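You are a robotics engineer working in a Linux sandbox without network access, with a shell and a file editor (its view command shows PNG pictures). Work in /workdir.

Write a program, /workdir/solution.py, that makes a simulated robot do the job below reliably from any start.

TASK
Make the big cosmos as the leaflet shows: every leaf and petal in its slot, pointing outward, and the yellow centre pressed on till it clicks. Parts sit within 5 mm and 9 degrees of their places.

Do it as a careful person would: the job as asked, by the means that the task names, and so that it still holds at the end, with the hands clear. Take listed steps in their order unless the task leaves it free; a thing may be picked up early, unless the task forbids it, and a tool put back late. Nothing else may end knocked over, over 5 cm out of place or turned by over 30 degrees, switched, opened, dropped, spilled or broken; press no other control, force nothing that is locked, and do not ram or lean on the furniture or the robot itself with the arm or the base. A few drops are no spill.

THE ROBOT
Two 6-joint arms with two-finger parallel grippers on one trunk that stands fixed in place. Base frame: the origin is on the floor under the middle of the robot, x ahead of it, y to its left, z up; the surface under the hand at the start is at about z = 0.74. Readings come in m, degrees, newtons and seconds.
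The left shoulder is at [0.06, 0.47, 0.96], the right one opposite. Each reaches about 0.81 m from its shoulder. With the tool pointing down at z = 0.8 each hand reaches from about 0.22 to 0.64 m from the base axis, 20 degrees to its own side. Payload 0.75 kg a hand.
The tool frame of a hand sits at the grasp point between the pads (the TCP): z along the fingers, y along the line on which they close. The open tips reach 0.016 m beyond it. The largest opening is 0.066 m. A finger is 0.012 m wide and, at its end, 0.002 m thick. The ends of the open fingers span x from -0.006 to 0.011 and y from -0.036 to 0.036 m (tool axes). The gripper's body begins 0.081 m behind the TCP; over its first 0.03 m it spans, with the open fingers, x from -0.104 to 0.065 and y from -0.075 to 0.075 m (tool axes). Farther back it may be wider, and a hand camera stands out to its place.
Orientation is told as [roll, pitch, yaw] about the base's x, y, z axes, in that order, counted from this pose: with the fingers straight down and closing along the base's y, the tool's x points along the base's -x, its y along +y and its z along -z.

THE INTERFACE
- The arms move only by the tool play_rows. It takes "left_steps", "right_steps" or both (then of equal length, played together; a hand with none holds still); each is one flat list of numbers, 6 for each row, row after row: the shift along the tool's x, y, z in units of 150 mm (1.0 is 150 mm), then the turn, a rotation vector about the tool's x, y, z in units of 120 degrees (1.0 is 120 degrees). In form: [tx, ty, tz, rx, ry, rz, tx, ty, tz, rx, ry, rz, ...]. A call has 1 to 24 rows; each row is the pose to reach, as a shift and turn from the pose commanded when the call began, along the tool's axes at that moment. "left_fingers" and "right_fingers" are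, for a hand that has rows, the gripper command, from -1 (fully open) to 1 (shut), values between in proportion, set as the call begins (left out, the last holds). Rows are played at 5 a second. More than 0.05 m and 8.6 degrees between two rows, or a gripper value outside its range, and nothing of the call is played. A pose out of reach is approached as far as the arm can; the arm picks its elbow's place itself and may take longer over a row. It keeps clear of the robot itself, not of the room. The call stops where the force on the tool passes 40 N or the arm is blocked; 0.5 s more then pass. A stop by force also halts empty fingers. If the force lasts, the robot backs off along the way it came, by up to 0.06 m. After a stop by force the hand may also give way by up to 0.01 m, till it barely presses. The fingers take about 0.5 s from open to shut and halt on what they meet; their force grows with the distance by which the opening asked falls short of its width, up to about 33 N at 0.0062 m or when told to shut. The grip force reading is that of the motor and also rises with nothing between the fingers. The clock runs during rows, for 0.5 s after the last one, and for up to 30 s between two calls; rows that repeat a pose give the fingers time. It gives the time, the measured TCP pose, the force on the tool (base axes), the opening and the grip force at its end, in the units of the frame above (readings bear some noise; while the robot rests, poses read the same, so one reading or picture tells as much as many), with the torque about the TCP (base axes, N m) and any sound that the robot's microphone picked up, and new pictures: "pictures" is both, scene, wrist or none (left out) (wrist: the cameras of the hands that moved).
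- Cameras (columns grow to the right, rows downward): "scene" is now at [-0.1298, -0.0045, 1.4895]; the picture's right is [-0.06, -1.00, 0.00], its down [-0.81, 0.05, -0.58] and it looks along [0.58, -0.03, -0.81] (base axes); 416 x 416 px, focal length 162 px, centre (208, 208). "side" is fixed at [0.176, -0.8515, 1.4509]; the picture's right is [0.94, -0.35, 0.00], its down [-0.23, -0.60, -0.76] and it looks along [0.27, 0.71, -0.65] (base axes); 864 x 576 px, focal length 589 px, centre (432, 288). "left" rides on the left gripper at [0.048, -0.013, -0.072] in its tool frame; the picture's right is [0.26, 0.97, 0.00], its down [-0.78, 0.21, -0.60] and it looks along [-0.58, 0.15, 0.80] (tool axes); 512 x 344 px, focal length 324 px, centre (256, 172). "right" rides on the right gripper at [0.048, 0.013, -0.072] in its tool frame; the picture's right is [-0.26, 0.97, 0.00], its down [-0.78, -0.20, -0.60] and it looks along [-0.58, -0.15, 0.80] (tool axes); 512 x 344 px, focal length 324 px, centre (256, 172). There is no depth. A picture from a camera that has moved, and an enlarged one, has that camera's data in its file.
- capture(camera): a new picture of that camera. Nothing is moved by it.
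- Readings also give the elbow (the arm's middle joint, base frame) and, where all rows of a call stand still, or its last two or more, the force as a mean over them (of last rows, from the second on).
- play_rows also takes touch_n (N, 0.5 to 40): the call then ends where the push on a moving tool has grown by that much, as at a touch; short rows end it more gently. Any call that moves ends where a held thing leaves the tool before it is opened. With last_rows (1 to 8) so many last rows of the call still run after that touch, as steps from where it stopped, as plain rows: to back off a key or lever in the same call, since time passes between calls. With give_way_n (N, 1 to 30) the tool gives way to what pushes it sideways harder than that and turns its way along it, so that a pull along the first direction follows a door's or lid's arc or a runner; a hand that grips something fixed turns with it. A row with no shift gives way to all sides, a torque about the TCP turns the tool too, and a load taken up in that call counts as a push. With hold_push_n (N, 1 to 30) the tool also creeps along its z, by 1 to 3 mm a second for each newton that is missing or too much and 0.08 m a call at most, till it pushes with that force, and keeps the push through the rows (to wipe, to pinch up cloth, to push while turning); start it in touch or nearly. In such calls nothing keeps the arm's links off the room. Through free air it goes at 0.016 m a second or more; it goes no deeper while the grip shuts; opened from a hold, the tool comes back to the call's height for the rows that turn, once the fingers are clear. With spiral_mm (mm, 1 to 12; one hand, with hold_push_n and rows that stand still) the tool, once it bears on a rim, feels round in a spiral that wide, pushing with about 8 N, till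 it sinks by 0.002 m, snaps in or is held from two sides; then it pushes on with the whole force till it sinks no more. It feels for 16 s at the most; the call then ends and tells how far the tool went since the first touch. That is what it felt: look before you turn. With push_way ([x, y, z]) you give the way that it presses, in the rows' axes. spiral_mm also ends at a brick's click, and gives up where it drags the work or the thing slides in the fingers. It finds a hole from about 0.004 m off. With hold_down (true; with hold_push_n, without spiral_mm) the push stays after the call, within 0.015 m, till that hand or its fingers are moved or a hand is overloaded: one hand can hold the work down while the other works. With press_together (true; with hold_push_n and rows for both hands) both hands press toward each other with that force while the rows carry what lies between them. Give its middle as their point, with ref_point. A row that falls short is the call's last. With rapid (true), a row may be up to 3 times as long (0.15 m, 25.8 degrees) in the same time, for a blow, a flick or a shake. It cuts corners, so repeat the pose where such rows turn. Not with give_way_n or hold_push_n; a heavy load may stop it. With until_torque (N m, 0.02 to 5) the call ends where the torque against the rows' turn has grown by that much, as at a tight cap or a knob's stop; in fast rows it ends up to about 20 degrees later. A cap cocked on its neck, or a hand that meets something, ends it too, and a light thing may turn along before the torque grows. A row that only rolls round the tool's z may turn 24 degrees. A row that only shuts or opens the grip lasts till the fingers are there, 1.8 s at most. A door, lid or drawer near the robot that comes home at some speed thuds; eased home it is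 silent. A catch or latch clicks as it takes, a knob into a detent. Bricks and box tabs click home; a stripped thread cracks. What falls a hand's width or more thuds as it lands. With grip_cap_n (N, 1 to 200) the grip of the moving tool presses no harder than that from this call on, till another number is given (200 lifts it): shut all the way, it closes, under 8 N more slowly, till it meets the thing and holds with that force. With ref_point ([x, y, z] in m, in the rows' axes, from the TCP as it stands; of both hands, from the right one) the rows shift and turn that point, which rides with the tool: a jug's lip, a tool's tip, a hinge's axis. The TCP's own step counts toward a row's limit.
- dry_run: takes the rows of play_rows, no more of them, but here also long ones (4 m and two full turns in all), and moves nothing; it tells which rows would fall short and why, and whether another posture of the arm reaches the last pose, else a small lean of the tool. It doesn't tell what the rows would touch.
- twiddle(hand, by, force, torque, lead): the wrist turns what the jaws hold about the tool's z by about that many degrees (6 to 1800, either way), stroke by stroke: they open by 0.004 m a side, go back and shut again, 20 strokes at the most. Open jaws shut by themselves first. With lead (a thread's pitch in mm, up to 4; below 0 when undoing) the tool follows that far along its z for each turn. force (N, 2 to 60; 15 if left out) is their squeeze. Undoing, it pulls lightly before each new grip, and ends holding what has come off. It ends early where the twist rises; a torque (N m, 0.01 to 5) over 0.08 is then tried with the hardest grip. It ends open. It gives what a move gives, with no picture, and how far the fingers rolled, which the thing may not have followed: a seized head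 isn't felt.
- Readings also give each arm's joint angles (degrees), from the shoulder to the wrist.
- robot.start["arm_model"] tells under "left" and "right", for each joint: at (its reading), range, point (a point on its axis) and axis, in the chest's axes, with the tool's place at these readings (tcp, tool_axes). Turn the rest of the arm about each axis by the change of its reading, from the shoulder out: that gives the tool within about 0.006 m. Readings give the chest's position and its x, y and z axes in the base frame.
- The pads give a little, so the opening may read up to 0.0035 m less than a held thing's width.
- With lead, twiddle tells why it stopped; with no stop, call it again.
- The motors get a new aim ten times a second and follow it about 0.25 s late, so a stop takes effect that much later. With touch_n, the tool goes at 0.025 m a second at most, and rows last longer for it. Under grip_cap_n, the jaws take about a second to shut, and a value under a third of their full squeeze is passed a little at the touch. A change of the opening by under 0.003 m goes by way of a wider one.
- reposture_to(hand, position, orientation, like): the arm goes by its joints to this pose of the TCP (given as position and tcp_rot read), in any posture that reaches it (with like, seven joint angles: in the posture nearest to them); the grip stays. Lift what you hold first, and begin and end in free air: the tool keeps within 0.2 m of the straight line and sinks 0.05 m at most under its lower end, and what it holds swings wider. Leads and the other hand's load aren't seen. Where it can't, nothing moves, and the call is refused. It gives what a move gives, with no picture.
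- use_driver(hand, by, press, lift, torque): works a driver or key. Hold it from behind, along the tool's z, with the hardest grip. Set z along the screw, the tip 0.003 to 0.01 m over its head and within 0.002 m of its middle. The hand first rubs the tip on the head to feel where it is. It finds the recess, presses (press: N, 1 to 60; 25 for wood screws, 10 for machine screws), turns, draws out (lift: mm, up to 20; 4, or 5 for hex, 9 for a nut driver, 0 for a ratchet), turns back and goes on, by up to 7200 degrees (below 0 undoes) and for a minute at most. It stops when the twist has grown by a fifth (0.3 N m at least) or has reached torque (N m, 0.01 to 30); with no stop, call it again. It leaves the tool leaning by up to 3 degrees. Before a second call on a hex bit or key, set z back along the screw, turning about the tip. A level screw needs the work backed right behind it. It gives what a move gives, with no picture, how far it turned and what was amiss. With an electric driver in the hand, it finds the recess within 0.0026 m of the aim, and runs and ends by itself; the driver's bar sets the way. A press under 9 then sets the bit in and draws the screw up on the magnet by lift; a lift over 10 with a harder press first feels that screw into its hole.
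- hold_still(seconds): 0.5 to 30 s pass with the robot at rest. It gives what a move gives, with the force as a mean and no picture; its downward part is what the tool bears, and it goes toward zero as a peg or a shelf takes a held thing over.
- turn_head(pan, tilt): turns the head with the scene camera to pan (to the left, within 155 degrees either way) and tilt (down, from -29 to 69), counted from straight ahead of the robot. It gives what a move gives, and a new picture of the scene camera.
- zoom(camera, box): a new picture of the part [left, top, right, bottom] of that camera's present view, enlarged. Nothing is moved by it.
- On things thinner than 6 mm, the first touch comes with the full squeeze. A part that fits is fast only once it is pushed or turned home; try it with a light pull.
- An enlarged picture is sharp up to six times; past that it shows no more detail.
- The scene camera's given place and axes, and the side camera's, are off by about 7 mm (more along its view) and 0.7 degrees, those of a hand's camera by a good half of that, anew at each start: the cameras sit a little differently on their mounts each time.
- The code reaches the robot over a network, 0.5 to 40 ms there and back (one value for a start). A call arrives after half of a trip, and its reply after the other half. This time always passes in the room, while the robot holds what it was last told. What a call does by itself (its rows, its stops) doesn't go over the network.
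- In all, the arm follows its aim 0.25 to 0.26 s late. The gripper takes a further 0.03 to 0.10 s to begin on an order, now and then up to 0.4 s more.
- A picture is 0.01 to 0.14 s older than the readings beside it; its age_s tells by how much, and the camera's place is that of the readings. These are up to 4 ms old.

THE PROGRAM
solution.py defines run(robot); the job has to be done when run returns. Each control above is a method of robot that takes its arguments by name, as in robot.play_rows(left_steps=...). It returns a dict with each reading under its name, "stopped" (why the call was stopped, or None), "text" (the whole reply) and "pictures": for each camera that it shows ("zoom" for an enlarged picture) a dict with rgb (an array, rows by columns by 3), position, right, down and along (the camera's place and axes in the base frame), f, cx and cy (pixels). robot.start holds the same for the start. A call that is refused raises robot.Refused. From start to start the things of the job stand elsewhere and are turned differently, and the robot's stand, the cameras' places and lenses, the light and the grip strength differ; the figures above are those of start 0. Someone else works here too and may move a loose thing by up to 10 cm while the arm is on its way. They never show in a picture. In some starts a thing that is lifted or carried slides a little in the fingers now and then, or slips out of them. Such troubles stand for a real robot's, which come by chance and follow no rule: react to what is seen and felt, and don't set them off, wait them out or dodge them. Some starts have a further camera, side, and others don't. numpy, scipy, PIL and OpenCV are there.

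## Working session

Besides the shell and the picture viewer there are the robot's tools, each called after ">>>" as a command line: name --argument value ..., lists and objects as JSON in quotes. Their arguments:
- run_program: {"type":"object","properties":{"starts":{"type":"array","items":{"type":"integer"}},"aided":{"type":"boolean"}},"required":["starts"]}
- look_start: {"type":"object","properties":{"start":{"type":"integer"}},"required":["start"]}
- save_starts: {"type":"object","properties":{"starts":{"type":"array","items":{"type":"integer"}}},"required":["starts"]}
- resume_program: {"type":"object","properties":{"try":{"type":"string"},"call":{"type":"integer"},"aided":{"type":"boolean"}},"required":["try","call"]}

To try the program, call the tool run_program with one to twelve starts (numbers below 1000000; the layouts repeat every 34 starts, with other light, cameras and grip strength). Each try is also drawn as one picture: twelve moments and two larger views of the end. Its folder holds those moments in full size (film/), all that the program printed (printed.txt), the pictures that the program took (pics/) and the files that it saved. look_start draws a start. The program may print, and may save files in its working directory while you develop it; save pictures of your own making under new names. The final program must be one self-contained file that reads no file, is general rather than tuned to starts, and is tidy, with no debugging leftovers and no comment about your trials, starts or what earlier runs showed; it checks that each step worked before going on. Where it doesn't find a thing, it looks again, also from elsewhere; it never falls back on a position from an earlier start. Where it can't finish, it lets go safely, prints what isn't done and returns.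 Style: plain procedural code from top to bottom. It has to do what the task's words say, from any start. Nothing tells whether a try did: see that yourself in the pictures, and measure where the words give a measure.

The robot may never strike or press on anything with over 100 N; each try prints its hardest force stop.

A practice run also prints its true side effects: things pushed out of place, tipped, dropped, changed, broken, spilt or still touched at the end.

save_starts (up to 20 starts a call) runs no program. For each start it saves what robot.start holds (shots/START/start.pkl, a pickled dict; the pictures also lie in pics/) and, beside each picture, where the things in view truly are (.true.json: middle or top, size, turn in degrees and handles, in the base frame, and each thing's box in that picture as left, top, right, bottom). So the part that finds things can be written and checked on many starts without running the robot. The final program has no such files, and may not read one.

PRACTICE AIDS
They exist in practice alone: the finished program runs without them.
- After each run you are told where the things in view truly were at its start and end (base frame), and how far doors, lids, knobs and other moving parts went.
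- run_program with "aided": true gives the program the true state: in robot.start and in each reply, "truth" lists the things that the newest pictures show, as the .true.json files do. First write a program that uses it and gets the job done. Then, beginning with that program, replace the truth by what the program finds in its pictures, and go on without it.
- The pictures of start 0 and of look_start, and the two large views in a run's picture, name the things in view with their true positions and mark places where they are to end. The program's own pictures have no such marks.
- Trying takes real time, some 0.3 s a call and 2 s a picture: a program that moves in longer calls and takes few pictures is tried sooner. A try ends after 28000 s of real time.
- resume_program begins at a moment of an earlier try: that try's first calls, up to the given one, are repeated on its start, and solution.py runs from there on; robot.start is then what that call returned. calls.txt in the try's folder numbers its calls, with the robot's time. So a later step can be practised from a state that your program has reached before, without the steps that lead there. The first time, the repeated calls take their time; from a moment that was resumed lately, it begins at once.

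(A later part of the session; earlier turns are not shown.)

```bash
cd /workdir; cat src/f_plan.py
```

```text
# ---------------------------------------------------------------- ways to hold a part

def grip_pose(lean, x, z, flipped=0):
    """The tool with its fingertips at (x, 0, z) of a part, leaning toward the part's x. Degrees and mm."""
    return (shift(np.asarray(x) * MM, 0, np.asarray(z) * MM) @ turn("y", np.asarray(lean) * DEG)
            @ turn("z", np.pi * np.asarray(flipped)) @ DOWN @ shift(*-PAD))


def grips_for(kind):
    """Tool poses in the part's frame, with the opening to come with and a cost for the less sure ones."""
    def add(poses, opening, cost):
        grips.extend(zip(poses, np.broadcast_to(opening, len(poses)), np.broadcast_to(cost, len(poses))))

    grips = []
    if kind == "centre":
        about, lean = grid(SPINS, (25, 12, 0, -12, -24, -35, -43, -52))
        add(turn("z", about) @ grip_pose(lean, -4 * np.sin(lean * DEG), 4), 0.056, abs(lean) / 150)
    else:
        lean, flipped = grid((0, -7, -14, -24, -34, -48, -62, -78, -95, *range(-115, -250, -18)), (0, 1))
        x = np.interp(lean, (-250, -180, -90, -60, -35, -12, 0), (-3, 0, 3.5, 1, -1.5, -2.5, -5.5))
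        z = np.interp(lean, (-250, -180, -90, -35, -12, 0), (10, 16, 18, 20, 20, 18))
        add(grip_pose(lean, x, z, flipped), np.where(lean > -10, 0.036, 0.026),
            np.interp(lean, (-48, -34, -14, -7, 0), (0.1, 0, 0, 0.2, 0.5)) + 0.1 * flipped)
        # a part that lies on its side is taken across its tab, or by the blade's upper rim
        lean, flipped = grid((-120, -90, -60, 60, 90, 120), (0, 1))
        add(turn("z", np.pi / 2) @ grip_pose(lean, -np.sign(lean), 9, flipped), 0.02, 0.5)
        x, y, z = RIMS[kind][RIMS[kind][:, 1].argmax()]
        lean, flipped, side = grid((-25, 0, 25), (0, 1), (1, -1))
        add(shift(x, 0, z - 2 * MM) @ turn("y", -np.arctan(BLADES[kind][0])) @ turn("x", side * np.pi / 2)
            @ grip_pose(lean, 0, y / MM - 17, flipped), 0.032, 0.3)
    if kind == "leaf":
        add(grip_pose((5, 12, 20), 33, 37, 1), 0.056, 0)
    poses, opening, cost = (np.array(column) for column in zip(*grips))
    return Record(poses=poses, opening=opening, cost=cost)


SPINS = np.arange(0, 360, 30) * DEG
GRIPS = {kind: grips_for(kind) for kind in SLOTS}
LEAF_LOOK = 0.034  # a held leaf hides its slot unless it is this far out


def fit_to_insert(kind, G):
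    """Whether a part can be put into its slot with the tool at G in the part's frame."""
    x, _, z = np.moveaxis((G @ shift(*PAD))[..., :3, 3], -1, 0) / MM
    lean = np.arctan2(-G[..., 0, 2], -G[..., 2, 2]) / DEG
    if kind == "centre":
        return (G[..., 2, 2] < -np.cos(30 * DEG)) & (z > -1) & (z < 10)
    if kind == "leaf":
        return (G[..., 1, 1] < -0.97) & (lean > -8) & (lean < 30) & (x > 22)
    return (G[..., 1, 1] > 0.97) & (lean > -43) & (lean < -3) & (z > DEPTH / MM + 1.5) & (z < 27) & (abs(x + 2) < 6)


# ---------------------------------------------------------------- what the arms can take

def ground_of(job, stand=None, filled=None, without=None):
    """Heights of all on the table, fine and widened, and of the flower. The stand counts only if its pose is given."""
    fine = piled(job.fixed, [piece for part in job.parts if part is not without
                             for piece in pieces_at(part.kind, part.pose)])
    flower = 0 * fine
    if stand is not None:
        flower = piled(flower, stand_pieces(raised(stand, 0.008), job.filled if filled is None else filled))
        fine = np.maximum(piled(fine, [carry(stand, BASE)]), widened(flower, 2))
    return Record(fine=fine, wide=widened(fine, 3), flower=flower)


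def clearance(heights, points):
    return (points[..., 2] - at_cells(heights, points)).min(-1)


def strain(arm, ground, T, opening=0.026, reach=0.595, slack=0):
    """How hard each of these tool poses is to take, from 0 up; infinite where it can't be, even with that slack."""
    shape, T = T.shape[:-2], T.reshape(-1, 4, 4)
    opening = np.broadcast_to(opening, shape).reshape(-1, 1, 1)
    length = norm(wrist_of(arm, T))
    cost = np.full(len(T), np.inf)
    ok = np.flatnonzero((length < reach + slack * 0.008) & (length > 0.17) & (T[:, 2, 2] < -0.3))
    play_room = np.zeros(len(T))
    play_room[ok] = joint_room(arm, T[ok]) + slack * 2 * DEG
    ok = np.flatnonzero(play_room > 0)
    for ok in np.array_split(ok, len(ok) // 5000 + 1):
        tips = mirrored(FINGERTIP) + np.repeat([[0, 0.5, 0], [0, -0.5, 0]], len(FINGERTIP), 0) * opening[ok]
        tips = carry(T[ok], tips)
        room = np.minimum(clearance(ground.fine, tips) + 8 * MM, clearance(ground.wide, carry(T[ok], HAND)) - 3 * MM)
        effort = (0.4 * np.clip(1 - room / 0.012, 0, 1) + 0.15 * (1 + T[ok, 2, 2]) + 5 * (0.28 - length[ok]).clip(0)
                  + 0.3 * np.clip(1 - np.minimum((reach - length[ok]) / 0.045, play_room[ok] / 0.16), 0, 1) ** 2)
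        cost[ok] = np.where((room > -slack * 3 * MM) & (tips[..., 2] > TABLE - 2 * MM).all(-1), effort, np.inf)
    return cost.reshape(shape)


def insert_strain(arm, ground, kind, seats, grips, slack=0):
    """The strain for each seat and each grip."""
    cost = np.max([strain(arm, ground, seats[..., None, :, :] @ shift(out, 0, 0.012) @ grips, reach=0.584, slack=slack)
                   for out in ((0, LEAF_LOOK) if kind == "leaf" else (0,))], 0)
    free = clearance(ground.fine, carry(seats, BODY[kind])) > (3 - 2 * slack) * MM
    return np.where(fit_to_insert(kind, grips) & free[..., None], cost, np.inf)


def slot_costs(job, kind, stands):
    """For each arm, each place of the stand, each empty slot and each grip, the strain of putting a part in."""
    usable, ground = fit_to_insert(kind, GRIPS[kind].poses), ground_of(job)
    seats = stands[..., None, :, :] @ SEATS[kind][~job.filled[kind]]
    costs = np.full((2, *seats.shape[:-2], len(usable)), np.inf, "f4")
    costs[..., usable] = [insert_strain(arm, ground, kind, seats, GRIPS[kind].poses[usable]) for arm in job.arms]
    if kind == "centre":  # it may be turned at will
        return np.tile(costs.reshape(*costs.shape[:-1], len(SPINS), -1).min(-2), len(SPINS))
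    return costs


def viewing_pose(job, arm, point, like, distance):
    """A tool pose, turned much like the given one, from which the hand's camera sees the point between the fingers."""
    about, lean, aside = grid(np.arange(0, 360, 15), (-35, -20, -5, 10, 25), (15, 0, -20))
    poses, rays = turn("z", about * DEG) @ turn("y", lean * DEG) @ DOWN, PAD - arm.mount[:3, 3]
    rays = (poses[:, :3, :3] @ (rays + np.outer(aside, [MM, 0, 0]))[..., None])[..., 0]
    rays /= norm(rays)[:, None]
    poses[:, :3, 3] = point - distance * rays - poses[:, :3, :3] @ arm.mount[:3, 3]
    ground = ground_of(job, job.stand)
    sight = clearance(ground.wide, point - rays[:, None] * np.linspace(0.07, distance, 15)[:, None])
    costs = (strain(arm, ground, raised(poses, -0.015), 0.066) + 1.5 * rays[:, 2] + 2 * (sight < 0)
             + 0.2 * norm(joints_for(arm, poses)[:, 3:] - joints_for(arm, like)[3:]) + abs(aside) / 200)
    if np.isfinite(costs.min()):
        return poses[costs.argmin()]
    if distance > 0.5:
        raise Trouble("there is no place to look from")
    return viewing_pose(job, arm, point, like, distance + 0.05)


# ---------------------------------------------------------------- places to set a part down

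def free_spots(job, kind, ground):
    """Poses in which a part can lie safely on the table or a rack, clear of all else."""
    x, y, yaw = grid(np.arange(0.3, 0.66, 0.025), np.arange(-0.5, 0.5, 0.025),
                     np.arange(0, 360, 360 if kind == "centre" else 30) * DEG)
    poses = shift(x, y) @ turn("z", yaw)
    level = np.select([ndimage.binary_erosion(job.cells == label, iterations=4) for label in (BARE, RACK)],
                      [TABLE, TABLE + RACK_H], np.nan)
    level[ndimage.binary_dilation(job.cells == VOID, iterations=10)] = np.nan
    span = 0.0 if kind == "centre" else norm(RIMS[kind][-1])
    near, far = (at_cells(level, (poses @ shift(along))[:, :3, 3]) for along in (0, span))
    ok = np.isfinite(near + far) & (far == near if kind == "leaf" else far >= near)
    tilt = LYING[kind] - np.arcsin((far - near)[ok] / (span or 1))
    poses = shift(0, 0, near[ok] + HALF_X * np.sin(tilt)) @ poses[ok] @ turn("y", tilt)
    loose = np.where(ground.wide > widened(job.fixed, 3) + MM, ground.wide, 0)
    points = carry(poses, BODY[kind])
    return poses[(clearance(ground.fine, points) > -5 * MM) & (clearance(loose, points) > 0.2)]


def releases_for(kind):
    """Poses to let a part go in, in the frame of the spot where it is to lie, and how unsure each is.

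    From the first few it lies or tips back over its blade's end. From the others it drops and rolls, to lie the right
    way up or, where over is set, in the pose on_back.
    """
    def resting(poses, height):
        return inv(lying) @ on_ground(kind, nudged(poses, middle_of(kind, lying) - middle_of(kind, poses)), height)

    lying, back = turn("y", LYING[kind]), turn("y", np.pi if kind == "centre" else FALLEN[kind][2] * DEG)
    if kind == "centre":
        poses, risk = turn("z", SPINS[:2 * GENTLE:2]), np.zeros(GENTLE)
    else:
        tip = shift(*RIMS[kind][-1])
        poses = tip @ turn("y", np.array([0, 20, 35, 52, 68]) * DEG) @ inv(tip)
        risk = np.array([0, 0.2, 0.45, 0.7, 1]) * (1 + 0.7 * (kind == "leaf"))
    roll, tilt, height = grid(np.arange(-90, 91, 15), np.arange(-80, 81, 20), (0, 0.02, 0.04))
    rolled = [resting(nudged(rest, np.c_[np.zeros((len(roll), 3)), roll, tilt, 0 * roll] * DEG), height)
              for rest in (lying, back)]
    rolling = np.hypot(roll / 25, tilt / 50) + height / 0.03
    return Record(poses=np.concatenate([poses, *rolled]), risk=np.r_[risk, 1.5 + rolling, 0.5 + rolling],
                  over=np.repeat([0, 1], [GENTLE + len(roll), len(roll)]), on_back=resting(back, 0))


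def release_risks(kind, G):
    """The risk of each release with the tool at G in the part's frame; infinite if the table is in the hand's way."""
    tools = turn("y", LYING[kind]) @ RELEASES[kind].poses @ G
    return np.where((tools[:, 2, 2] < -0.33) & (carry(tools, HAND)[..., 2].min(1) > 0), RELEASES[kind].risk, np.inf)


GENTLE = 5
RELEASES = {kind: releases_for(kind) for kind in SLOTS}
LEAST_RISKS = {kind: np.array([(release_risks(kind, G) + 2.5 * RELEASES[kind].over).min() for G in GRIPS[kind].poses])
               for kind in SLOTS}


def route_for(job, kind):
    """What it takes to get a part into the stand: for each arm and grip, and lying either way up on each free spot.

    It counts on the stand being at its goal. Setting a part down costs 1.
    """
    stand, grips = job.stand if job.goal is None else job.goal, GRIPS[kind]
    ground, later = ground_of(job, job.stand), ground_of(job, stand, with_crown(job))
    spots = free_spots(job, kind, later)
    spots = spots[~in_the_way(ndimage.minimum_filter(swept(job, stand), 7), carry(spots, BODY[kind]))]
    direct = slot_costs(job, kind, stand).min(1)
    if kind != phase_of(job):
        direct = np.minimum(direct, np.where(fit_to_insert(kind, grips.poses), 1.2, np.inf))
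    lies = np.stack([spots, spots @ RELEASES[kind].on_back])
    take = np.array([strain(arm, later, lies[:, :, None] @ grips.poses, grips.opening) for arm in job.arms])
    put = np.array([np.min([strain(arm, ground, spots[:, None] @ (release @ grips.poses)) + risk
                            for release, risk in zip(RELEASES[kind].poses[:GENTLE], RELEASES[kind].risk)], 0)
                    for arm in job.arms])
    put = np.minimum(put, put.min(2, keepdims=True) + np.maximum(LEAST_RISKS[kind], 2) + 0.5)
    onward, on_rack = direct, spots[:, 2, 3] > TABLE + RACK_H / 2
    for _ in range(4):
        values = (take + (onward + grips.cost)[:, None, None]).min((0, 3)) + 0.25 * on_rack
        aside = 1 + (put + values[0, :, None]).min(1, initial=np.inf)
        onward = np.minimum(direct, aside)
    return Record(direct=direct, aside=aside, spots=spots, lies=lies, values=values)


def choose_spot(job, arm):
    """Where to let go of the held part so that it is easiest to go on with: that pose, how it will lie, the risk."""
    route, ground, G = route_for(job, arm.kind), ground_of(job, job.stand), inv(arm.held)
    room = at_cells(ndimage.distance_transform_edt(job.cells <= RACK) * CELL, middle_of(arm.kind, route.spots))
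    tight, flower, releases = np.clip(1 - room / 0.13, 0, 1), widened(ground.flower, 2), RELEASES[arm.kind]
    risks, values, least, choice = release_risks(arm.kind, G), np.minimum(route.values, [[9], [12]]), np.inf, None
    for way in risks.argsort():
        over = releases.over[way]
        if risks[way] + values[over].min(initial=np.inf) < least:
            poses = route.spots @ releases.poses[way]
            costs = strain(arm, ground, poses @ G) + values[over] + risks[way] + min(risks[way], 2) * tight
            costs[clearance(flower, carry(poses, BODY[arm.kind])) < 0] = np.inf
            if costs.min() < least:
                least, choice = costs.min(), (poses[costs.argmin()], route.lies[over, costs.argmin()], risks[way])
    if choice is None:
        raise Trouble("there is no room to set the part down")
    return choice


def choose_seat(job, arm):
    """The slot for the held part: of those within easy reach the hardest, and none over a part still to be taken."""
    kind, index = arm.kind, np.flatnonzero(~job.filled[arm.kind])
    spins = turn("z", np.arange(0, 360, 15 if kind == "centre" else 360) * DEG)
    seats = (job.stand @ SEATS[kind][index])[:, None] @ spins
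    costs = insert_strain(arm, ground_of(job), kind, seats, inv(arm.held)[None], slack=1)[..., 0]
    if kind != "centre":
        ways = np.isfinite(slot_costs(job, kind, job.stand)).sum((0, 2))
        costs += (0.08 * ways + 0.12 * job.misses[kind][index])[:, None]
        for part in job.parts:
            costs += 0.5 * (norm((seats @ shift(0.06))[..., :2, 3] - part.pose[:2, 3]) < 0.12)
    if not np.isfinite(costs).any():
        return None
    slot, spin = np.unravel_index(costs.argmin(), costs.shape)
    return index[slot], spins[spin]


# ---------------------------------------------------------------- which part next, and how

def in_rack(part):
    """Whether a part stands in a slot, where a grip that is askew would jam it."""
    return part.kind != "centre" and part.pose[2, 2] > np.cos(10 * DEG)


def pick_options(job, part, ground):
    """Tool poses in the part's frame for each grip, square to it or askew, and each arm's cost for them."""
    grips = GRIPS[part.kind]
    if part.kind == "centre":
        yaw = roll = np.zeros(1)
    elif in_rack(part):
        yaw, roll = grid((0, -4, 4, -8, 8), (0,))
    else:
        yaw, roll = grid((0, -12, 12, -25, 25, -38, 38), (0, -10, 10, -20, 20, -30, 30))
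    square = part.pose @ grips.poses
    about = shift(*(square @ shift(*PAD))[:, :3, 3].T) @ turn("z", heading(square))
    poses = about @ (turn("z", yaw * DEG) @ turn("x", roll * DEG))[:, None] @ inv(about) @ square
    opening = np.minimum(grips.opening + 0.3 * MM * (abs(yaw) + abs(roll))[:, None], 0.066)
    askew = (abs(yaw) + 1.3 * abs(roll))[:, None]
    cost = grips.cost * (1 + askew / 15) + askew / 100 + (askew / (4 if in_rack(part) else 40)) ** 2
    cost[(grips.opening > 0.05) & ((askew > 8) | (abs(part.pose[2, 1]) > np.sin(12 * DEG)))] = np.inf
    if clearance(ground.flower, carry(part.pose, BODY[part.kind])) < 0:  # lifting it would pull out what is above
        cost += np.inf
    costs = np.array([strain(arm, ground, poses, opening) + cost for arm in job.arms])
    return inv(part.pose) @ poses, opening, costs + failures(job, part)[:, None]


def choose_pick(job, parts, onward):
    """The best way to take one of these parts, where onward(kind) tells what each arm and grip costs thereafter."""
    picks = []
    for part in parts:
        poses, opening, costs = pick_options(job, part, ground_of(job, job.stand, without=part))
        costs = costs + onward(part.kind)[:, None] + 1 - part.score
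        side, askew, grip = np.unravel_index(costs.argmin(), costs.shape)
        picks.append(Record(part=part, arm=job.arms[side], grip=grip, pose=poses[askew, grip],
                            opening=opening[askew, grip], cost=costs.min()))
    return min((pick for pick in picks if np.isfinite(pick.cost)), key=lambda pick: pick.cost, default=None)


def one_within_grasp(job, kind):
    """Whether a part of this kind could be taken if the stand and the other parts were not there."""
    ground = Record(fine=job.fixed, wide=widened(job.fixed, 3), flower=0 * job.fixed)
    return any(np.isfinite(pick_options(job, part, ground)[2].min()) for part in sure_parts(job, kind))


def failures(job, part):
    """A cost for each arm and grip that is like one which has already failed on this part."""
    poses = GRIPS[part.kind].poses
    costs = np.zeros((2, len(poses)))
    for pick in job.failed:
        if same_part(pick.part, part):
            costs += 0.3
            costs[int(pick.arm.side < 0)] += 0.5 * (norm((poses - poses[pick.grip])[:, :3, :3]).max(1) < 20 * DEG)
    return costs


def phase_of(job):
    return next((kind for kind in SLOTS if not job.filled[kind].all()), None)


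def with_crown(job):
    """The slots that will be filled while the present kind of part is being taken."""
    return {kind: filled | (kind == "large" == phase_of(job)) for kind, filled in job.filled.items()}


def hemmed_in(job, part, stand):
    """Whether a part can't be taken with ease once the stand is there and has its large petals."""
    if phase_of(job) == "leaf" or norm(part.pose[:2, 3] - stand[:2, 3]) > 0.3:
        return False
    now, later = (pick_options(job, part, ground)[2].min() for ground in
                  (ground_of(job, without=part), ground_of(job, stand, with_crown(job), part)))
    return later > max(now + 0.3, 0.8)


# ---------------------------------------------------------------- where the stand is best worked on

def stand_points(filled):
    return np.vstack([rings((82, -123), count=24)] + [carry(SEATS[kind][filled[kind]], BODY[kind][8::2]).reshape(-1, 3)
                                                      for kind in ("leaf", "large")]) - [0, 0, 3 * MM]


def crowding(job, places):
    """How far the stand's base at these places comes too near to a rack, the table's edge or anything fixed."""
    return np.maximum(BASE_R + 0.025 - CELL * at_cells(ndimage.distance_transform_edt(job.cells == BARE), places), 0)


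def slide_path(job, goals):
    """The stand's poses along a way to each of these goals, which bends where it has to."""
    along, bends = np.linspace(0, 1, 17)[1:, None], np.array([0, 0.4, -0.4, 0.9, -0.9, 1.5, -1.5])
    way = (goals - job.stand)[..., None, None, :2, 3]
    ways = way * along + way[..., ::-1] * [1, -1] * bends[:, None, None] * along * (1 - along)
    best = ((crowding(job, job.stand[:2, 3] + ways) ** 2).sum(-1) + 2e-4 * abs(bends)).argmin(-1)
    way = np.take_along_axis(ways, best[..., None, None, None], -3)[..., 0, :, :]
    yaw = (heading(goals) - heading(job.stand) + np.pi) % (2 * np.pi) - np.pi
    return shift(way[..., 0], way[..., 1]) @ job.stand @ turn("z", yaw[..., None] * along[:, 0])


def swept(job, goal):
    """For each cell, how high a thing may be there if the stand is to slide to the goal and have both leaves."""
    ceiling, path = np.full_like(job.fixed, 9), slide_path(job, goal)[:0 if goal is job.stand else None]
    for seat, filled in zip(SEATS["leaf"], job.filled["leaf"]):
        ceiling[piled(0 * job.fixed, carry((path if filled else goal[None]) @ seat, BODY["leaf"])) > 0] = TABLE + 0.04
    ceiling[piled(0 * job.fixed, carry(path, rings((84, 0)))) > 0] = 0
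    return ceiling


def in_the_way(ceiling, points):
    return (points[..., 2] > at_cells(ceiling, points)).any(-1)


def stand_grips(job, goal):
    """The best arm and tool pose, in the stand's frame, for sliding it by its boss to the goal."""
    about, lean = grid(np.arange(0, 360, 10), (30, 15, 0, -12, -25, -35, -45, -55))
    grips = turn("z", about * DEG) @ grip_pose(lean, -4 * np.sin(lean * DEG), 5)
    alone = piled(np.zeros_like(job.fixed), seated_pieces(job.stand, job.filled))
    fits = clearance(alone, carry(job.stand @ grips, np.vstack([HAND, mirrored(FINGERTIP + [0, 0.013, 0])]))) > 0
    poses = np.concatenate([job.stand[None], slide_path(job, goal)])[:, None] @ grips
    ground = ground_of(job)
    costs = np.array([np.where(fits & (abs(np.diff(joints_for(arm, poses), axis=0)) < 1).all((0, 2)),
                               strain(arm, ground, poses).max(0), np.inf) for arm in job.arms])
    side, grip = np.unravel_index(costs.argmin(), costs.shape)
    return (job.arms[side], grips[grip]) if np.isfinite(costs.min()) else None


def grip_costs(job, part):
    """For each arm and grip, about what it takes to have the part held so, if need be by way of the table."""
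    costs = pick_options(job, part, ground_of(job, without=part))[2].min(1)
    best = costs.min(1, keepdims=True)
    return np.minimum(np.minimum(costs, 3), np.minimum(best + 1.2, best[::-1] + 1.8)).astype("f4")


def phase_cost(job, kind, goals):
    """For each place of the stand, about how many extra moves the parts of this kind would take.

    The next part counts in full, the others less, since the stand can be moved again for them.
    """
    slots, rows, total = slot_costs(job, kind, goals), np.arange(len(goals)), 0
    grips = [grip_costs(job, part)[:, None, None] for part in sure_parts(job, kind)] or [0]
    pairs = np.stack([(slots + costs).min((0, 3)) for costs in grips], 1)
    for most in [6] + [0.9] * (min(pairs.shape[1:]) - 1):
        part, slot = np.unravel_index(pairs.reshape(-1, len(grips) * pairs.shape[2]).argmin(1), pairs.shape[1:])
        total += np.minimum(pairs[rows, part, slot], most)
        pairs[rows, part] = pairs[rows, :, slot] = np.inf
    return total


def goal_costs(job, goals, stuck):
    """For each place of the stand, about how many extra moves the rest of the job would take from there."""
    now = phase_of(job)
    points = carry(slide_path(job, goals), stand_points(job.filled))
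    leaves = carry(goals, np.vstack(carry(SEATS["leaf"], BODY["leaf"][8::2])))
    brink = at_cells(ndimage.distance_transform_edt(job.cells != VOID) * CELL, goals[:, :3, 3])
    costs = 1.5 * np.clip(1 - brink / 0.17, 0, 1)
    for dead_end in job.dead_ends:
        away = (goals - dead_end)[:, :2]
        costs += 4 * np.clip(1 - norm(away[..., 3]) / 0.1 - norm(away[..., 0]) / 2, 0, 1)
    for part, is_stuck in zip(job.parts, stuck):
        shape = widened(piled(0 * job.fixed, pieces_at(part.kind, part.pose)), 1)
        blocks = (clearance(shape, points) < 0).mean(1) * (norm(goals - job.stand).sum(-1) > 0)
        blocks += (clearance(shape, leaves) < 0.008) * (now == "leaf")
        distance = norm(goals[:, :2, 3] - part.pose[:2, 3])
        if is_stuck:
            costs += 3 * (blocks > 0) + 12 * blocks
            costs += (6 if part.kind == now else 2) * np.clip((0.24 - distance) / 0.1, 0, 1)
        else:
            costs += (blocks > 0) | (distance < (0.11 if now == "leaf" or part.kind == "large" else 0.18))
    kinds = [kind for kind in SLOTS if not job.filled[kind].all()]
    return costs + sum(weight * phase_cost(job, kind, goals) for kind, weight in zip(kinds, (1, 0.15)))


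def choose_goal(job, must_move):
    """Where to slide the stand for the parts now due; None if it may as well stay."""
    def room_for(goals):
        return clearance(np.where(job.cells == VOID, TABLE + 0.01, job.fixed - 5 * MM),
                         carry(slide_path(job, goals)[:, 2:], stand_points(job.filled))).min(1)

    stuck = [np.isinf(pick_options(job, part, ground_of(job, job.stand, without=part))[2].min()) for part in job.parts]
    goals, costs = job.stand[None], goal_costs(job, job.stand[None], stuck) + 9 * must_move
    around = nudged(job.stand, [-0.09, 0, 0])
    for count, spread in ((5000, spread_of((170, 150, 0), (0, 0, 180))), (400, spread_of((20, 20, 0), (0, 0, 25)))):
        tries = nudged(around, RANDOM.uniform(-spread, spread, (count, 6)))
        tries = tries[in_batches(room_for, tries, 300) > 0]
        way = (tries - job.stand)[:, :2]
        effort = 0.7 + 2 * norm(way[..., 3]) + 0.1 * norm(way[..., 0]) + 25 * crowding(job, tries[:, :2, 3])
        goals = np.concatenate([goals, tries])
        costs = np.r_[costs, effort + in_batches(lambda some: goal_costs(job, some, stuck), tries, 300)]
        best = next(k for k in costs.argsort() if k == 0 or stand_grips(job, goals[k]))
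        if best == 0:
            return None
        around = goals[best]
    return around


# ---------------------------------------------------------------- the next step

MOST_IN_VAIN = 7  # so many picks that bring no part into its slot make the stand's place a dead end


def next_pick(job):
    """The part to take next: first those in the way, then those that are due. None if the stand is to be moved."""
    def onward(kind):
        if (kind, job.goal is None) not in known:
            route = route_for(job, kind)
            due = kind == now and job.goal is None
            known[kind, job.goal is None] = np.minimum(route.direct, route.aside) if due else route.aside
        return known[kind, job.goal is None]

    known, now, pick = {}, phase_of(job), None
    if job.goal is None:
        if job.in_vain < MOST_IN_VAIN:
            due = sure_parts(job, now)
            next_to = [part for part in job.parts if any(norm(place_of(part) - place_of(p)) < 0.055 for p in due)]
            pick = choose_pick(job, due, onward) or choose_pick(job, next_to, onward)
        if pick is None:
            job.dead_ends, job.in_vain = job.dead_ends + [job.stand], 0
        if pick is None or job.may_slide and (pick.cost > 1 or not job.filled[now].any()):
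            job.goal, job.may_slide = choose_goal(job, pick is None), False
        if pick is None and job.goal is None:
            raise Trouble(f"no {now} part can be taken as things stand")
    stand = job.stand if job.goal is None else job.goal
    ceiling = swept(job, stand)
    first = choose_pick(job, [part for part in job.parts if in_the_way(ceiling, carry(part.pose, BODY[part.kind]))
                              or hemmed_in(job, part, stand)], onward)
    if first or job.goal is not None:
        return first
    job.in_vain += 1
    return pick
```

```bash
cd /workdir; cat src/d_motion.py; sed -n 1,169p src/b_model.py
```

```text
# ---------------------------------------------------------------- moving the arms

REACH, LOWEST_LIFT = 0.597, 68 * DEG
SAFE_HEIGHT = 0.94
SAG = np.array([0, -0.8, 0.8, 0, -1.2, 0]) * DEG  # how far the aim lies from a joint that only bears its load
DRAG = np.array([0.17, 0.68, 0.47, 0.17, 0.22, 0.25]) * DEG  # how much farther to keep it moving against friction


def told(arm):
    roll, pitch, yaw = np.array(arm.reply[arm.name + "_tcp_rot"]) * DEG
    return shift(*arm.reply[arm.name + "_position"]) @ turn("z", yaw) @ turn("y", pitch) @ turn("x", roll) @ DOWN


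def twisted(arm, T, sign=1):
    """The pose T turned about the TCP by what the wrist's joints are off, or back."""
    out = tool_for(arm, joints_for(arm, T) + sign * arm.twist)
    out[..., :3, 3] = T[..., :3, 3]
    return out


def reading(arm):
    return twisted(arm, told(arm))


def opening_of(arm):
    return arm.reply[arm.name + "_opening"]


def make_arm(robot, name):
    """An arm, with its camera's place mended by how the fingers show in its picture."""
    side, picture = 1 if name == "left" else -1, robot.start["pictures"][name]
    arm = Record(robot=robot, name=name, side=side, shoulder=np.array([0.06, 0.47 * side, 0.96]), reply=robot.start,
                 sag=SAG, twist=np.zeros(6), tuned=False, offset=np.zeros(3), tint=tint_of(picture["rgb"]),
                 kind=None, held=None, met=0.0, stand=None, parked=False, heard="")
    arm.aim = shift(*told(arm)[:3, 3]) @ DOWN
    view = make_view(picture, arm.tint)
    arm.lens = Record(f=view.f, centre=view.centre, size=np.array(view.light.shape[::-1]))
    given = view.T = inv(told(arm)) @ view.T
    view.rgb = np.clip(view.rgb.mean(2), 35, 110)[..., None].repeat(3, 2)
    fits = [fit_edges([view], lambda eye: finger_edges(opening_of(arm)), shift(*place), spread_of(5, 0.3),
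                      (7, 5, 3, 1.5, 1, 0.6, 0.6)) for place in box(*[(-6, 0, 6)] * 3)]
    arm.mount = inv(max(fits, key=lambda fit: fit[1])[0]) @ given
    return arm


def line(A, B, stride, degrees=6):
    step = gap(A, B)
    count = int(max(norm(step[:3]) / stride, norm(step[3:]) / (degrees * DEG))) + 1
    return list(nudged(A, np.outer(np.arange(1, count + 1) / count, step)))


def find_aim(arm):
    """After the robot has changed the motors' aim by itself, take it to be where the tool rests."""
    arm.aim = tool_for(arm, joints_for(arm, told(arm)) + arm.sag * (not arm.reply["stopped"]))


def play(arm, aims, opening=None, **touch):
    """Aim the motors at these poses in turn. Any stop is trouble, unless a touch is asked for."""
    fingers = {} if opening is None else {arm.name + "_fingers": float(np.clip(1 - opening / 0.033, -1, 1))}
    arm.parked = False
    while aims:
        aims = [row for A, B in zip([arm.aim, *aims], aims) for row in line(A, B, 0.049, 8.5)]
        rows = [gap(np.eye(4), inv(arm.aim) @ T) / np.repeat([0.15, 120 * DEG], 3) for T in aims[:24]]
        arm.reply = arm.robot.play_rows(**{arm.name + "_steps": np.ravel(rows).tolist()}, **fingers, **touch)
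        arm.aim, aims = aims[len(rows) - 1], aims[24:]
        arm.heard += "".join(text for text in arm.reply["text"].splitlines() if text.startswith("heard"))
        if arm.reply["stopped"] or "out of reach" in arm.reply["text"]:
            find_aim(arm)
        if arm.reply["stopped"] and not touch:
            raise Trouble(f"the {arm.name} arm was stopped: {arm.reply['stopped']}")


def grip(arm, opening):
    play(arm, [arm.aim] * 2, opening)
    return opening_of(arm)


def drive(arm, path, gain=0.0, opening=None, **touch):
    """Take the joints through these angles against sag and friction, and learn that share of what they miss."""
    start = joints_for(arm, told(arm))
    moving = (abs(path - start) > 0.07 * DEG).any(0)
    path = np.where(moving, path, start)
    steps = np.diff([start, *path], axis=0)
    if abs(steps).max() > 1 or abs(path[-1, [3, 5]]).max() > 173 * DEG:
        raise Trouble(f"the {arm.name} wrist can't turn that far")
    play(arm, list(tool_for(arm, path + arm.sag + DRAG * np.sign(steps))), opening, **touch)
    if gain and not arm.reply["stopped"] and "out of reach" not in arm.reply["text"]:
        sag = arm.sag + gain * (path[-1] - joints_for(arm, told(arm)))
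        arm.sag = np.clip(sag, SAG - DEG, SAG + DEG)
        arm.aim = tool_for(arm, joints_for(arm, arm.aim) + arm.sag - sag)  # the rest is no sag but a drifted aim


def within_reach(arm, T):
    """What the motors must read for the pose T, leaned about the fingertips as far as the arm's reach asks for."""
    T = twisted(arm, T, -1)
    for _ in range(5):
        wrist = wrist_of(arm, T)
        axis = np.cross(T[:3, 2], wrist / norm(wrist))
        bend = max(np.arctan2(norm(wrist[:2]), wrist[2]) - BEND - LOWEST_LIFT, 0)
        excess = np.clip(norm(wrist) - min(REACH, (UPPER + FORE) * np.cos(bend)), 0, 0.012)
        T = nudged(T @ shift(*PAD), np.r_[0, 0, 0, axis * excess / 0.217 / max(axis @ axis, 0.1)]) @ shift(*-PAD)
    return T


def glide(arm, T, gain=0.0, stride=0.02, opening=None, **touch):
    """Go straight to T. Gives how far off the fingertips are."""
    drive(arm, joints_for(arm, np.array(line(told(arm), within_reach(arm, T), stride))), gain, opening, **touch)
    return norm((reading(arm) - T)[:3] @ np.r_[PAD, 1])


def relax(arm):
    """Stop pressing, without moving."""
    drive(arm, joints_for(arm, told(arm))[None])


def sink_onto(arm, point, target, beyond):
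    """Take a point of the tool through a target just under it, and that far beyond.

    The large joints move only in jerks, so the wrist takes aim first and then the shoulder alone moves.
    """
    for _ in range(6):
        q = joints_for(arm, told(arm))
        places = carry(twisted(arm, tool_for(arm, q + 1e-4 * np.eye(6)[[1, 3, 4]])), point[None])[:, 0]
        here = carry(twisted(arm, tool_for(arm, q)), point[None])[0]
        slopes = (places - here).T / 1e-4
        shoulder, roll, bend = np.clip(np.linalg.solve(slopes, target - here), -4 * DEG, 4 * DEG)
        if norm(slopes[:, 1:] @ [roll, bend]) < 0.6 * MM:
            break
        drive(arm, q + [[0, 0, 0, roll, bend, -roll * np.cos(q[4])]], 0.5)
    step = np.eye(6)[1] * (shoulder - beyond / slopes[2, 0])
    drive(arm, joints_for(arm, told(arm)) + np.outer([0.5, 1], step))


def unflip(arm):
    """Bring a wrist that has flipped over back to its usual posture, high above the table."""
    play(arm, [raised(arm.aim, max(1.1 - arm.aim[2, 3], 0))])
    waist = float(joints_for(arm, told(arm))[0])
    place = arm.shoulder + [0.35 * np.cos(waist), 0.35 * np.sin(waist), 0.14]
    arm.reply = arm.robot.reposture_to(hand=arm.name, position=place.tolist(), orientation=[0, 0, waist / DEG],
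                                       like=[-arm.side * waist / DEG, 10, 0, 70, 0, 100, 0])
    find_aim(arm)


def travel(arm, T, height=SAFE_HEIGHT, opening=None):
    """Go up, across with the hand and its load above that height, and gently down to T."""
    if arm.reply[arm.name + "_joint angles"][5] < 2:
        unflip(arm)
    ends = np.stack([told(arm), within_reach(arm, T)])
    wrists, q = wrist_of(arm, ends), joints_for(arm, ends)
    share = np.linspace(0, 1, 120)[:, None]
    waist, radius, z = (np.c_[q[:, 0], norm(wrists[:, :2]), wrists[:, 2]].T @ np.c_[1 - share, share].T)
    last = (1 - share) * q[0, 3:] + share * q[1, 3:]

    def poses(waist, radius, z, last):
        radius = np.minimum(radius, np.sqrt(max(REACH, *norm(wrists)) ** 2 - z ** 2))
        return tool_at(arm, np.c_[radius * np.cos(waist), radius * np.sin(waist), z], last)

    points = np.vstack([HAND, box((3,), (-36, 36), (17,))] + ([carry(arm.held, BODY[arm.kind])] if arm.kind else []))
    lowest = carry(poses(waist, radius, z, last), points)[..., 2].min(1)
    high = poses(waist, radius, z + np.maximum(height - lowest, 0), last)
    rows = [ends[0]]
    for leg, stride in ((high[:1], 0.042), (high, 0.042), (ends[1:], 0.024)):
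        for pose, following in zip(leg, [*leg[1:], None]):
            step = None if following is None else gap(rows[-1], following)
            if step is None or norm(step[:3]) > 0.04 or norm(step[3:]) > 7.8 * DEG:
                rows += line(rows[-1], pose, stride, 8) if norm(gap(rows[-1], pose)) > 1e-4 else []
    last_row = rows.pop()
    rows += [nudged(last_row, 0.2 * gap(last_row, rows[-1])), last_row] if rows else [last_row]
    drive(arm, joints_for(arm, np.array(rows)), 0.7, opening)
    if norm((told(arm) - ends[1])[:3, 3]) > 0.04:
        raise Trouble(f"the {arm.name} arm did not get where it was sent")


def look(arm, point=None, half=None):
    """A view from the hand's camera, enlarged to show that far (half) round a point if one is given."""
    if point is None:
        picture = arm.robot.capture(camera=arm.name)["pictures"][arm.name]
    else:
        camera, size = Record(T=reading(arm) @ arm.mount, **vars(arm.lens)), arm.lens.size / 2
        reach = size * np.clip(half * camera.f / norm(point - camera.T[:3, 3]) / size[1], 1 / 6, 1)
        middle = np.clip(project(camera, point), reach, 2 * size - reach)
        frame = np.r_[middle - reach, middle + reach].tolist()
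        picture = arm.robot.zoom(camera=arm.name, box=frame)["pictures"]["zoom"]
    view = make_view(picture, arm.tint)
    view.tool = reading(arm)
    view.T = view.tool @ arm.mount
    fingers = [carry(view.tool, (FINGER + [0, opening_of(arm) / 2, 0]) * [1, side, 1]) for side in (1, -1)]
    return hide(view, fingers, int(view.f / 130))


def park(arm):
    if not arm.parked:
        travel(arm, shift(*arm.shoulder) @ turn("z", 40 * DEG * arm.side) @ shift(0.3, 0, 0.03) @ DOWN)
        arm.parked = True


# ---------------------------------------------------------------- shapes

def box(xs, ys, zs):
    """All points with these coordinates, which are given in mm."""
    return np.c_[tuple(grid(xs, ys, zs))] * MM


def arc(radius, z, angles):
    c, s = np.cos(angles), np.sin(angles)
    return np.c_[radius * c, radius * s, z + 0 * c], np.c_[-s, c, 0 * c]


def rings(*profile, count=36):
    """Points round the z axis for each (radius, z) in mm."""
    return np.vstack([arc(radius * MM, z * MM, np.arange(count) * 2 * np.pi / count)[0] for radius, z in profile])


def mirrored(points):
    return np.vstack([points, points * [1, -1, 1]])


# A leaf or petal has its origin under its tab, z along the tab and x toward the blade.
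HALF_X, HALF_Y, CHAMFER, TAB, COLLAR = 2.9 * MM, 5.9 * MM, 3 * MM, 16 * MM, 29.9 * MM
RIMS = {  # one half of each blade's rim, in mm
    "large": [(3.1, 6.4, 28.3), (9.1, 8.4, 30.3), (16.2, 12.1, 32.6), (24.5, 17.4, 35.5), (34.8, 24.1, 38.9),
              (42.2, 28.5, 41.3), (50.2, 31.8, 43.6), (56.8, 32.4, 45.2), (62.5, 31.1, 46.1), (71.5, 24.3, 46.3),
              (82.6, 17, 46.5), (83.1, 12.7, 45), (82.6, 8.5, 43.4), (87.8, 0, 44.6)],
    "small": [(3.6, 6.5, 29.7), (6.6, 7.4, 32.3), (12.2, 10.2, 36.9), (16.3, 12.6, 40.1), (20.9, 15.4, 43.6),
              (25, 17.6, 46.6), (29.3, 19.3, 49.4), (33.6, 19.8, 51.9), (37.3, 18.9, 53.6), (45.1, 13.3, 55.1),
              (48.5, 10.7, 55.5), (48.8, 8, 54.4), (48.5, 5.3, 53.5), (51.6, 0, 54.2)],
    "leaf": [(2.2, 6.4, 30.8), (8.5, 12.2, 34.4), (16.9, 16.9, 38.7), (25.8, 19.7, 42.9), (32.9, 20.4, 45.7),
             (39.2, 20, 47.9), (45.4, 18.6, 49.7), (52.3, 16, 51.2), (60.8, 11.7, 52.3), (69, 6.2, 52.5),
             (76.7, 0, 52.5)]}
RIMS = {kind: np.array(rim) * MM for kind, rim in RIMS.items()}
BLADES = {kind: np.polyfit(rim[:-2, 0], rim[:-2, 2], 1) for kind, rim in RIMS.items()}  # z as a line in x
LYING = {"large": 27 * DEG, "small": 47 * DEG, "leaf": 34 * DEG, "centre": 0.0}  # tilt when resting on the table
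FALLEN = {"large": (31, 63, 194), "small": (40, 67, 211), "leaf": (45, 60, 204)}  # keeled over, on its side, its back
HEAD = shift(0, 0, COLLAR)

# The yellow centre has its origin in the middle of its flat underside.
DOME = rings((19.3, 0), (19.3, 13.5), (15.3, 18.2), (8, 21.5), (1, 22.6))

PIECES = {kind: [box((-2.9, 2.9), (-5.9, 5.9), heights) for heights in ((0, 16), (16, 30))]
          + [mirrored(rim[k:k + 2]) for k in range(len(rim) - 1)] for kind, rim in RIMS.items()}
PIECES["centre"] = [DOME]
BODY = {kind: np.vstack([PIECES[kind][0], mirrored(rim), rim * [1, 0, 1]]) for kind, rim in RIMS.items()}
BODY["centre"] = rings((19.3, 0), (18, 16), count=12)

# The stand has its origin in the middle of the green disc's top.
DISC_R, DISC_H, BOSS_R, PEG_H = 54 * MM, 14 * MM, 8 * MM, 27 * MM
BASE_R, BASE_TOP, STAND_H, RACK_H = 75 * MM, -95 * MM, 125 * MM, 20 * MM
BASE, STEM, DISC = rings((75, -125), (75, -95)), rings((8, -95), (8, 29)), rings((54, 0), (54, -14), (10, -30))
BOSS, PEG = rings((8, 0), (8, 17), count=24), rings((3.9, 17), (3.9, 24.5), (2.6, 27), count=16)
SLOT_X, SLOT_Y, DEPTH, PEG_DEPTH = 3.3 * MM, 6.3 * MM, 14 * MM, 9.5 * MM
SLOTS = {"leaf": turn("z", np.array([-20, -160]) * DEG) @ shift(66 * MM, 0, BASE_TOP),  # in the leaflet's order
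         "large": turn("z", np.arange(0, 360, 45) * DEG) @ shift(45 * MM),
         "small": turn("z", np.arange(18, 360, 72) * DEG) @ shift(25 * MM),
         "centre": shift(0, 0, [PEG_H])}
ORDER = list(SLOTS)
SEATS = {kind: slots @ shift(0, 0, -PEG_DEPTH if kind == "centre" else -DEPTH) for kind, slots in SLOTS.items()}
SLUMP = shift(-0.55 * MM) @ turn("y", 3.7 * DEG)  # a seated part leans outward as far as its slot lets it

# The hand, in the tool frame. A finger's y counts from its inner face.
PAD = np.array([3.4, 0, 17]) * MM  # between the fingertips
FINGER = np.vstack([box((-1.5, 8.5), (0, 2.5), (17.4,)), box((-24, 22), (6, 28), (-45,)),
                    box((-24, 22), (8, 36), (-62,))])
FINGERTIP = np.vstack([box((-1.5, 8.5), (0, 2.5), (17,)), box((-5, 10.5), (1, 7), (7,)),
                       box((-9, 13), (2, 12), (-5,)), box((-14, 1, 16), (3, 18), (-20,))])
HAND = np.vstack([box((-20, 0, 22), (-38, -15, 15, 38), (-40,)), box((-20, 27), np.linspace(-75, 75, 7), (-68,)),
                  box((-20, 27), (-75, 75), (-100,)), box((-114, -88, -62, -40), (-22, 0, 22), (-90,)),
                  box((-114,), (-22, 0, 22), (-135,)), box((48, 68), (-26, 0, 26), (-68,)),
                  box((68,), (-26, 0, 26), (-94,)), rings((42, -150), (42, -220), count=8)])


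def segments(pieces):
    """Sample points and their tangents along straight pieces (from, to, count)."""
    a, b, count = (np.repeat(column, [piece[2] for piece in pieces], 0) for column in zip(*pieces))
    along = (np.hstack([np.arange(piece[2]) for piece in pieces]) + 0.5) / count * 0.9 + 0.05
    return a + (b - a) * along[:, None], (b - a) / norm(b - a)[:, None]


def finger_edges(opening):
    corners = np.array([(7.96, 0.24, 17.38), (-1.23, 0.1, 17.13), (-12.17, 3.08, -14),
                        (8.58, 2.48, 16.59), (14.88, 15.42, -14)]) * MM + [0, opening / 2, 0]
    return segments([(c[i], c[j], count) for c in (corners, corners * [1, -1, 1])
                     for i, j, count in ((0, 1, 4), (1, 2, 12), (3, 4, 10))])


def seen_from(eye, points):
    """Where the points show to an eye that looks at the origin, in units of its focal length."""
    rays = (points - eye) @ np.linalg.svd(eye[None])[2].T
    return rays[:, 1:] / np.maximum(abs(rays[:, :1]), 0.01)


def silhouette(points, eye):
    """The outline of a convex body from the place eye."""
    outline = points[cv2.convexHull(seen_from(eye, points).astype("f4"), returnPoints=False)[:, 0]]
    return segments([(a, b, 1 + int(norm(b - a) / 0.004)) for a, b in zip(outline, np.roll(outline, 1, 0))])


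def unhidden(points, pieces, eye):
    """Which of the points no convex piece hides from the place eye."""
    def pixels(places):
        return np.clip(seen_from(eye, places) * 200 + 250, 0, 499).astype("i4")

    depths = np.full((500, 500), np.inf, "f4")
    for piece in sorted(pieces, key=lambda piece: -norm(piece - eye).max()):
        cv2.fillConvexPoly(depths, cv2.convexHull(pixels(piece)), float(norm(piece - eye).max()))
    columns, rows = pixels(points).T
    return norm(points - eye) < cv2.erode(depths, np.ones((3, 3)))[rows, columns] + 2 * MM


OUTLINES = {kind: segments([(a, b, 3) for half in (rim, rim * [1, -1, 1]) for a, b in zip(half, half[1:])])
            for kind, rim in RIMS.items()}


def part_edges(kind, eye, with_tab=True):
    """The edges of a part that show from the place eye."""
    if kind == "centre":
        return silhouette(DOME, eye)
    corners = [(HALF_X, HALF_Y), (-HALF_X, HALF_Y), (-HALF_X, -HALF_Y), (HALF_X, -HALF_Y)]
    facing = [eye[1] > HALF_Y, eye[0] < -HALF_X, eye[1] < -HALF_Y, eye[0] > HALF_X]
    pieces = []
    for i, (c, d) in enumerate(zip(corners, corners[1:] + corners[:1])):
        if facing[i] != facing[i - 1]:
            pieces.append(((*c, TAB + MM), (*c, COLLAR - MM), 6))
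            if with_tab:
                pieces.append(((*c, CHAMFER + MM), (*c, TAB - MM), 6))
        if facing[i]:
            pieces.append(((*c, TAB), (*d, TAB), 5))
            if with_tab:
                pieces.append(((*c, CHAMFER), (*d, CHAMFER), 5))
        elif i != 3:
            pieces.append(((*c, COLLAR), (*d, COLLAR), 4))
    rim, (slope, level), (points, tangents) = RIMS[kind], BLADES[kind], segments(pieces)
    under, over = (p @ [-slope, 0, 1] - level for p in (points, eye))
    x, y, _ = (points + (eye - points) * (under / (under - over))[:, None]).T
    seen = (under * over > 0) | (abs(y) > np.interp(x, rim[:, 0], rim[:, 1], -1, -1) + MM)
    return np.vstack([points[seen], OUTLINES[kind][0]]), np.vstack([tangents[seen], OUTLINES[kind][1]])


def blade_points(kind, across, wider=0.0):
    rim = RIMS[kind][1:-1] + [0, wider, 0]
    return np.vstack([rim * [1, share, 1] for share in across])


INSIDE = {kind: blade_points(kind, (-0.8, -0.3, 0.3, 0.8)) for kind in RIMS}
AROUND = {kind: np.vstack([blade_points(kind, (1, -1), 5 * MM), rim[-1] + box((5,), (-8, 0, 8), (0,))])
          for kind, rim in RIMS.items()}
INSIDE["centre"], AROUND["centre"] = rings((6, 10), (15, 10), count=12), rings((29, 10), count=24)
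MIDDLE = {kind: points.mean(0) for kind, points in INSIDE.items()}


def slot_edges(slots):
    points, tangents = segments(
        [((s * SLOT_X, -4.5 * MM, 0), (s * SLOT_X, 4.5 * MM, 0), 5) for s in (1, -1)]
        + [((-2 * MM, s * SLOT_Y, 0), (2 * MM, s * SLOT_Y, 0), 3) for s in (1, -1)])
    return carry(slots, points).reshape(-1, 3), (tangents @ np.swapaxes(slots[:, :3, :3], 1, 2)).reshape(-1, 3)


def pieces_at(kind, T):
    return [carry(T, piece) for piece in PIECES[kind]]


def seated_pieces(stand, filled):
    return [piece for kind in SEATS for seat in SEATS[kind][filled[kind]]
            for piece in pieces_at(kind, stand @ seat @ SLUMP)]
```

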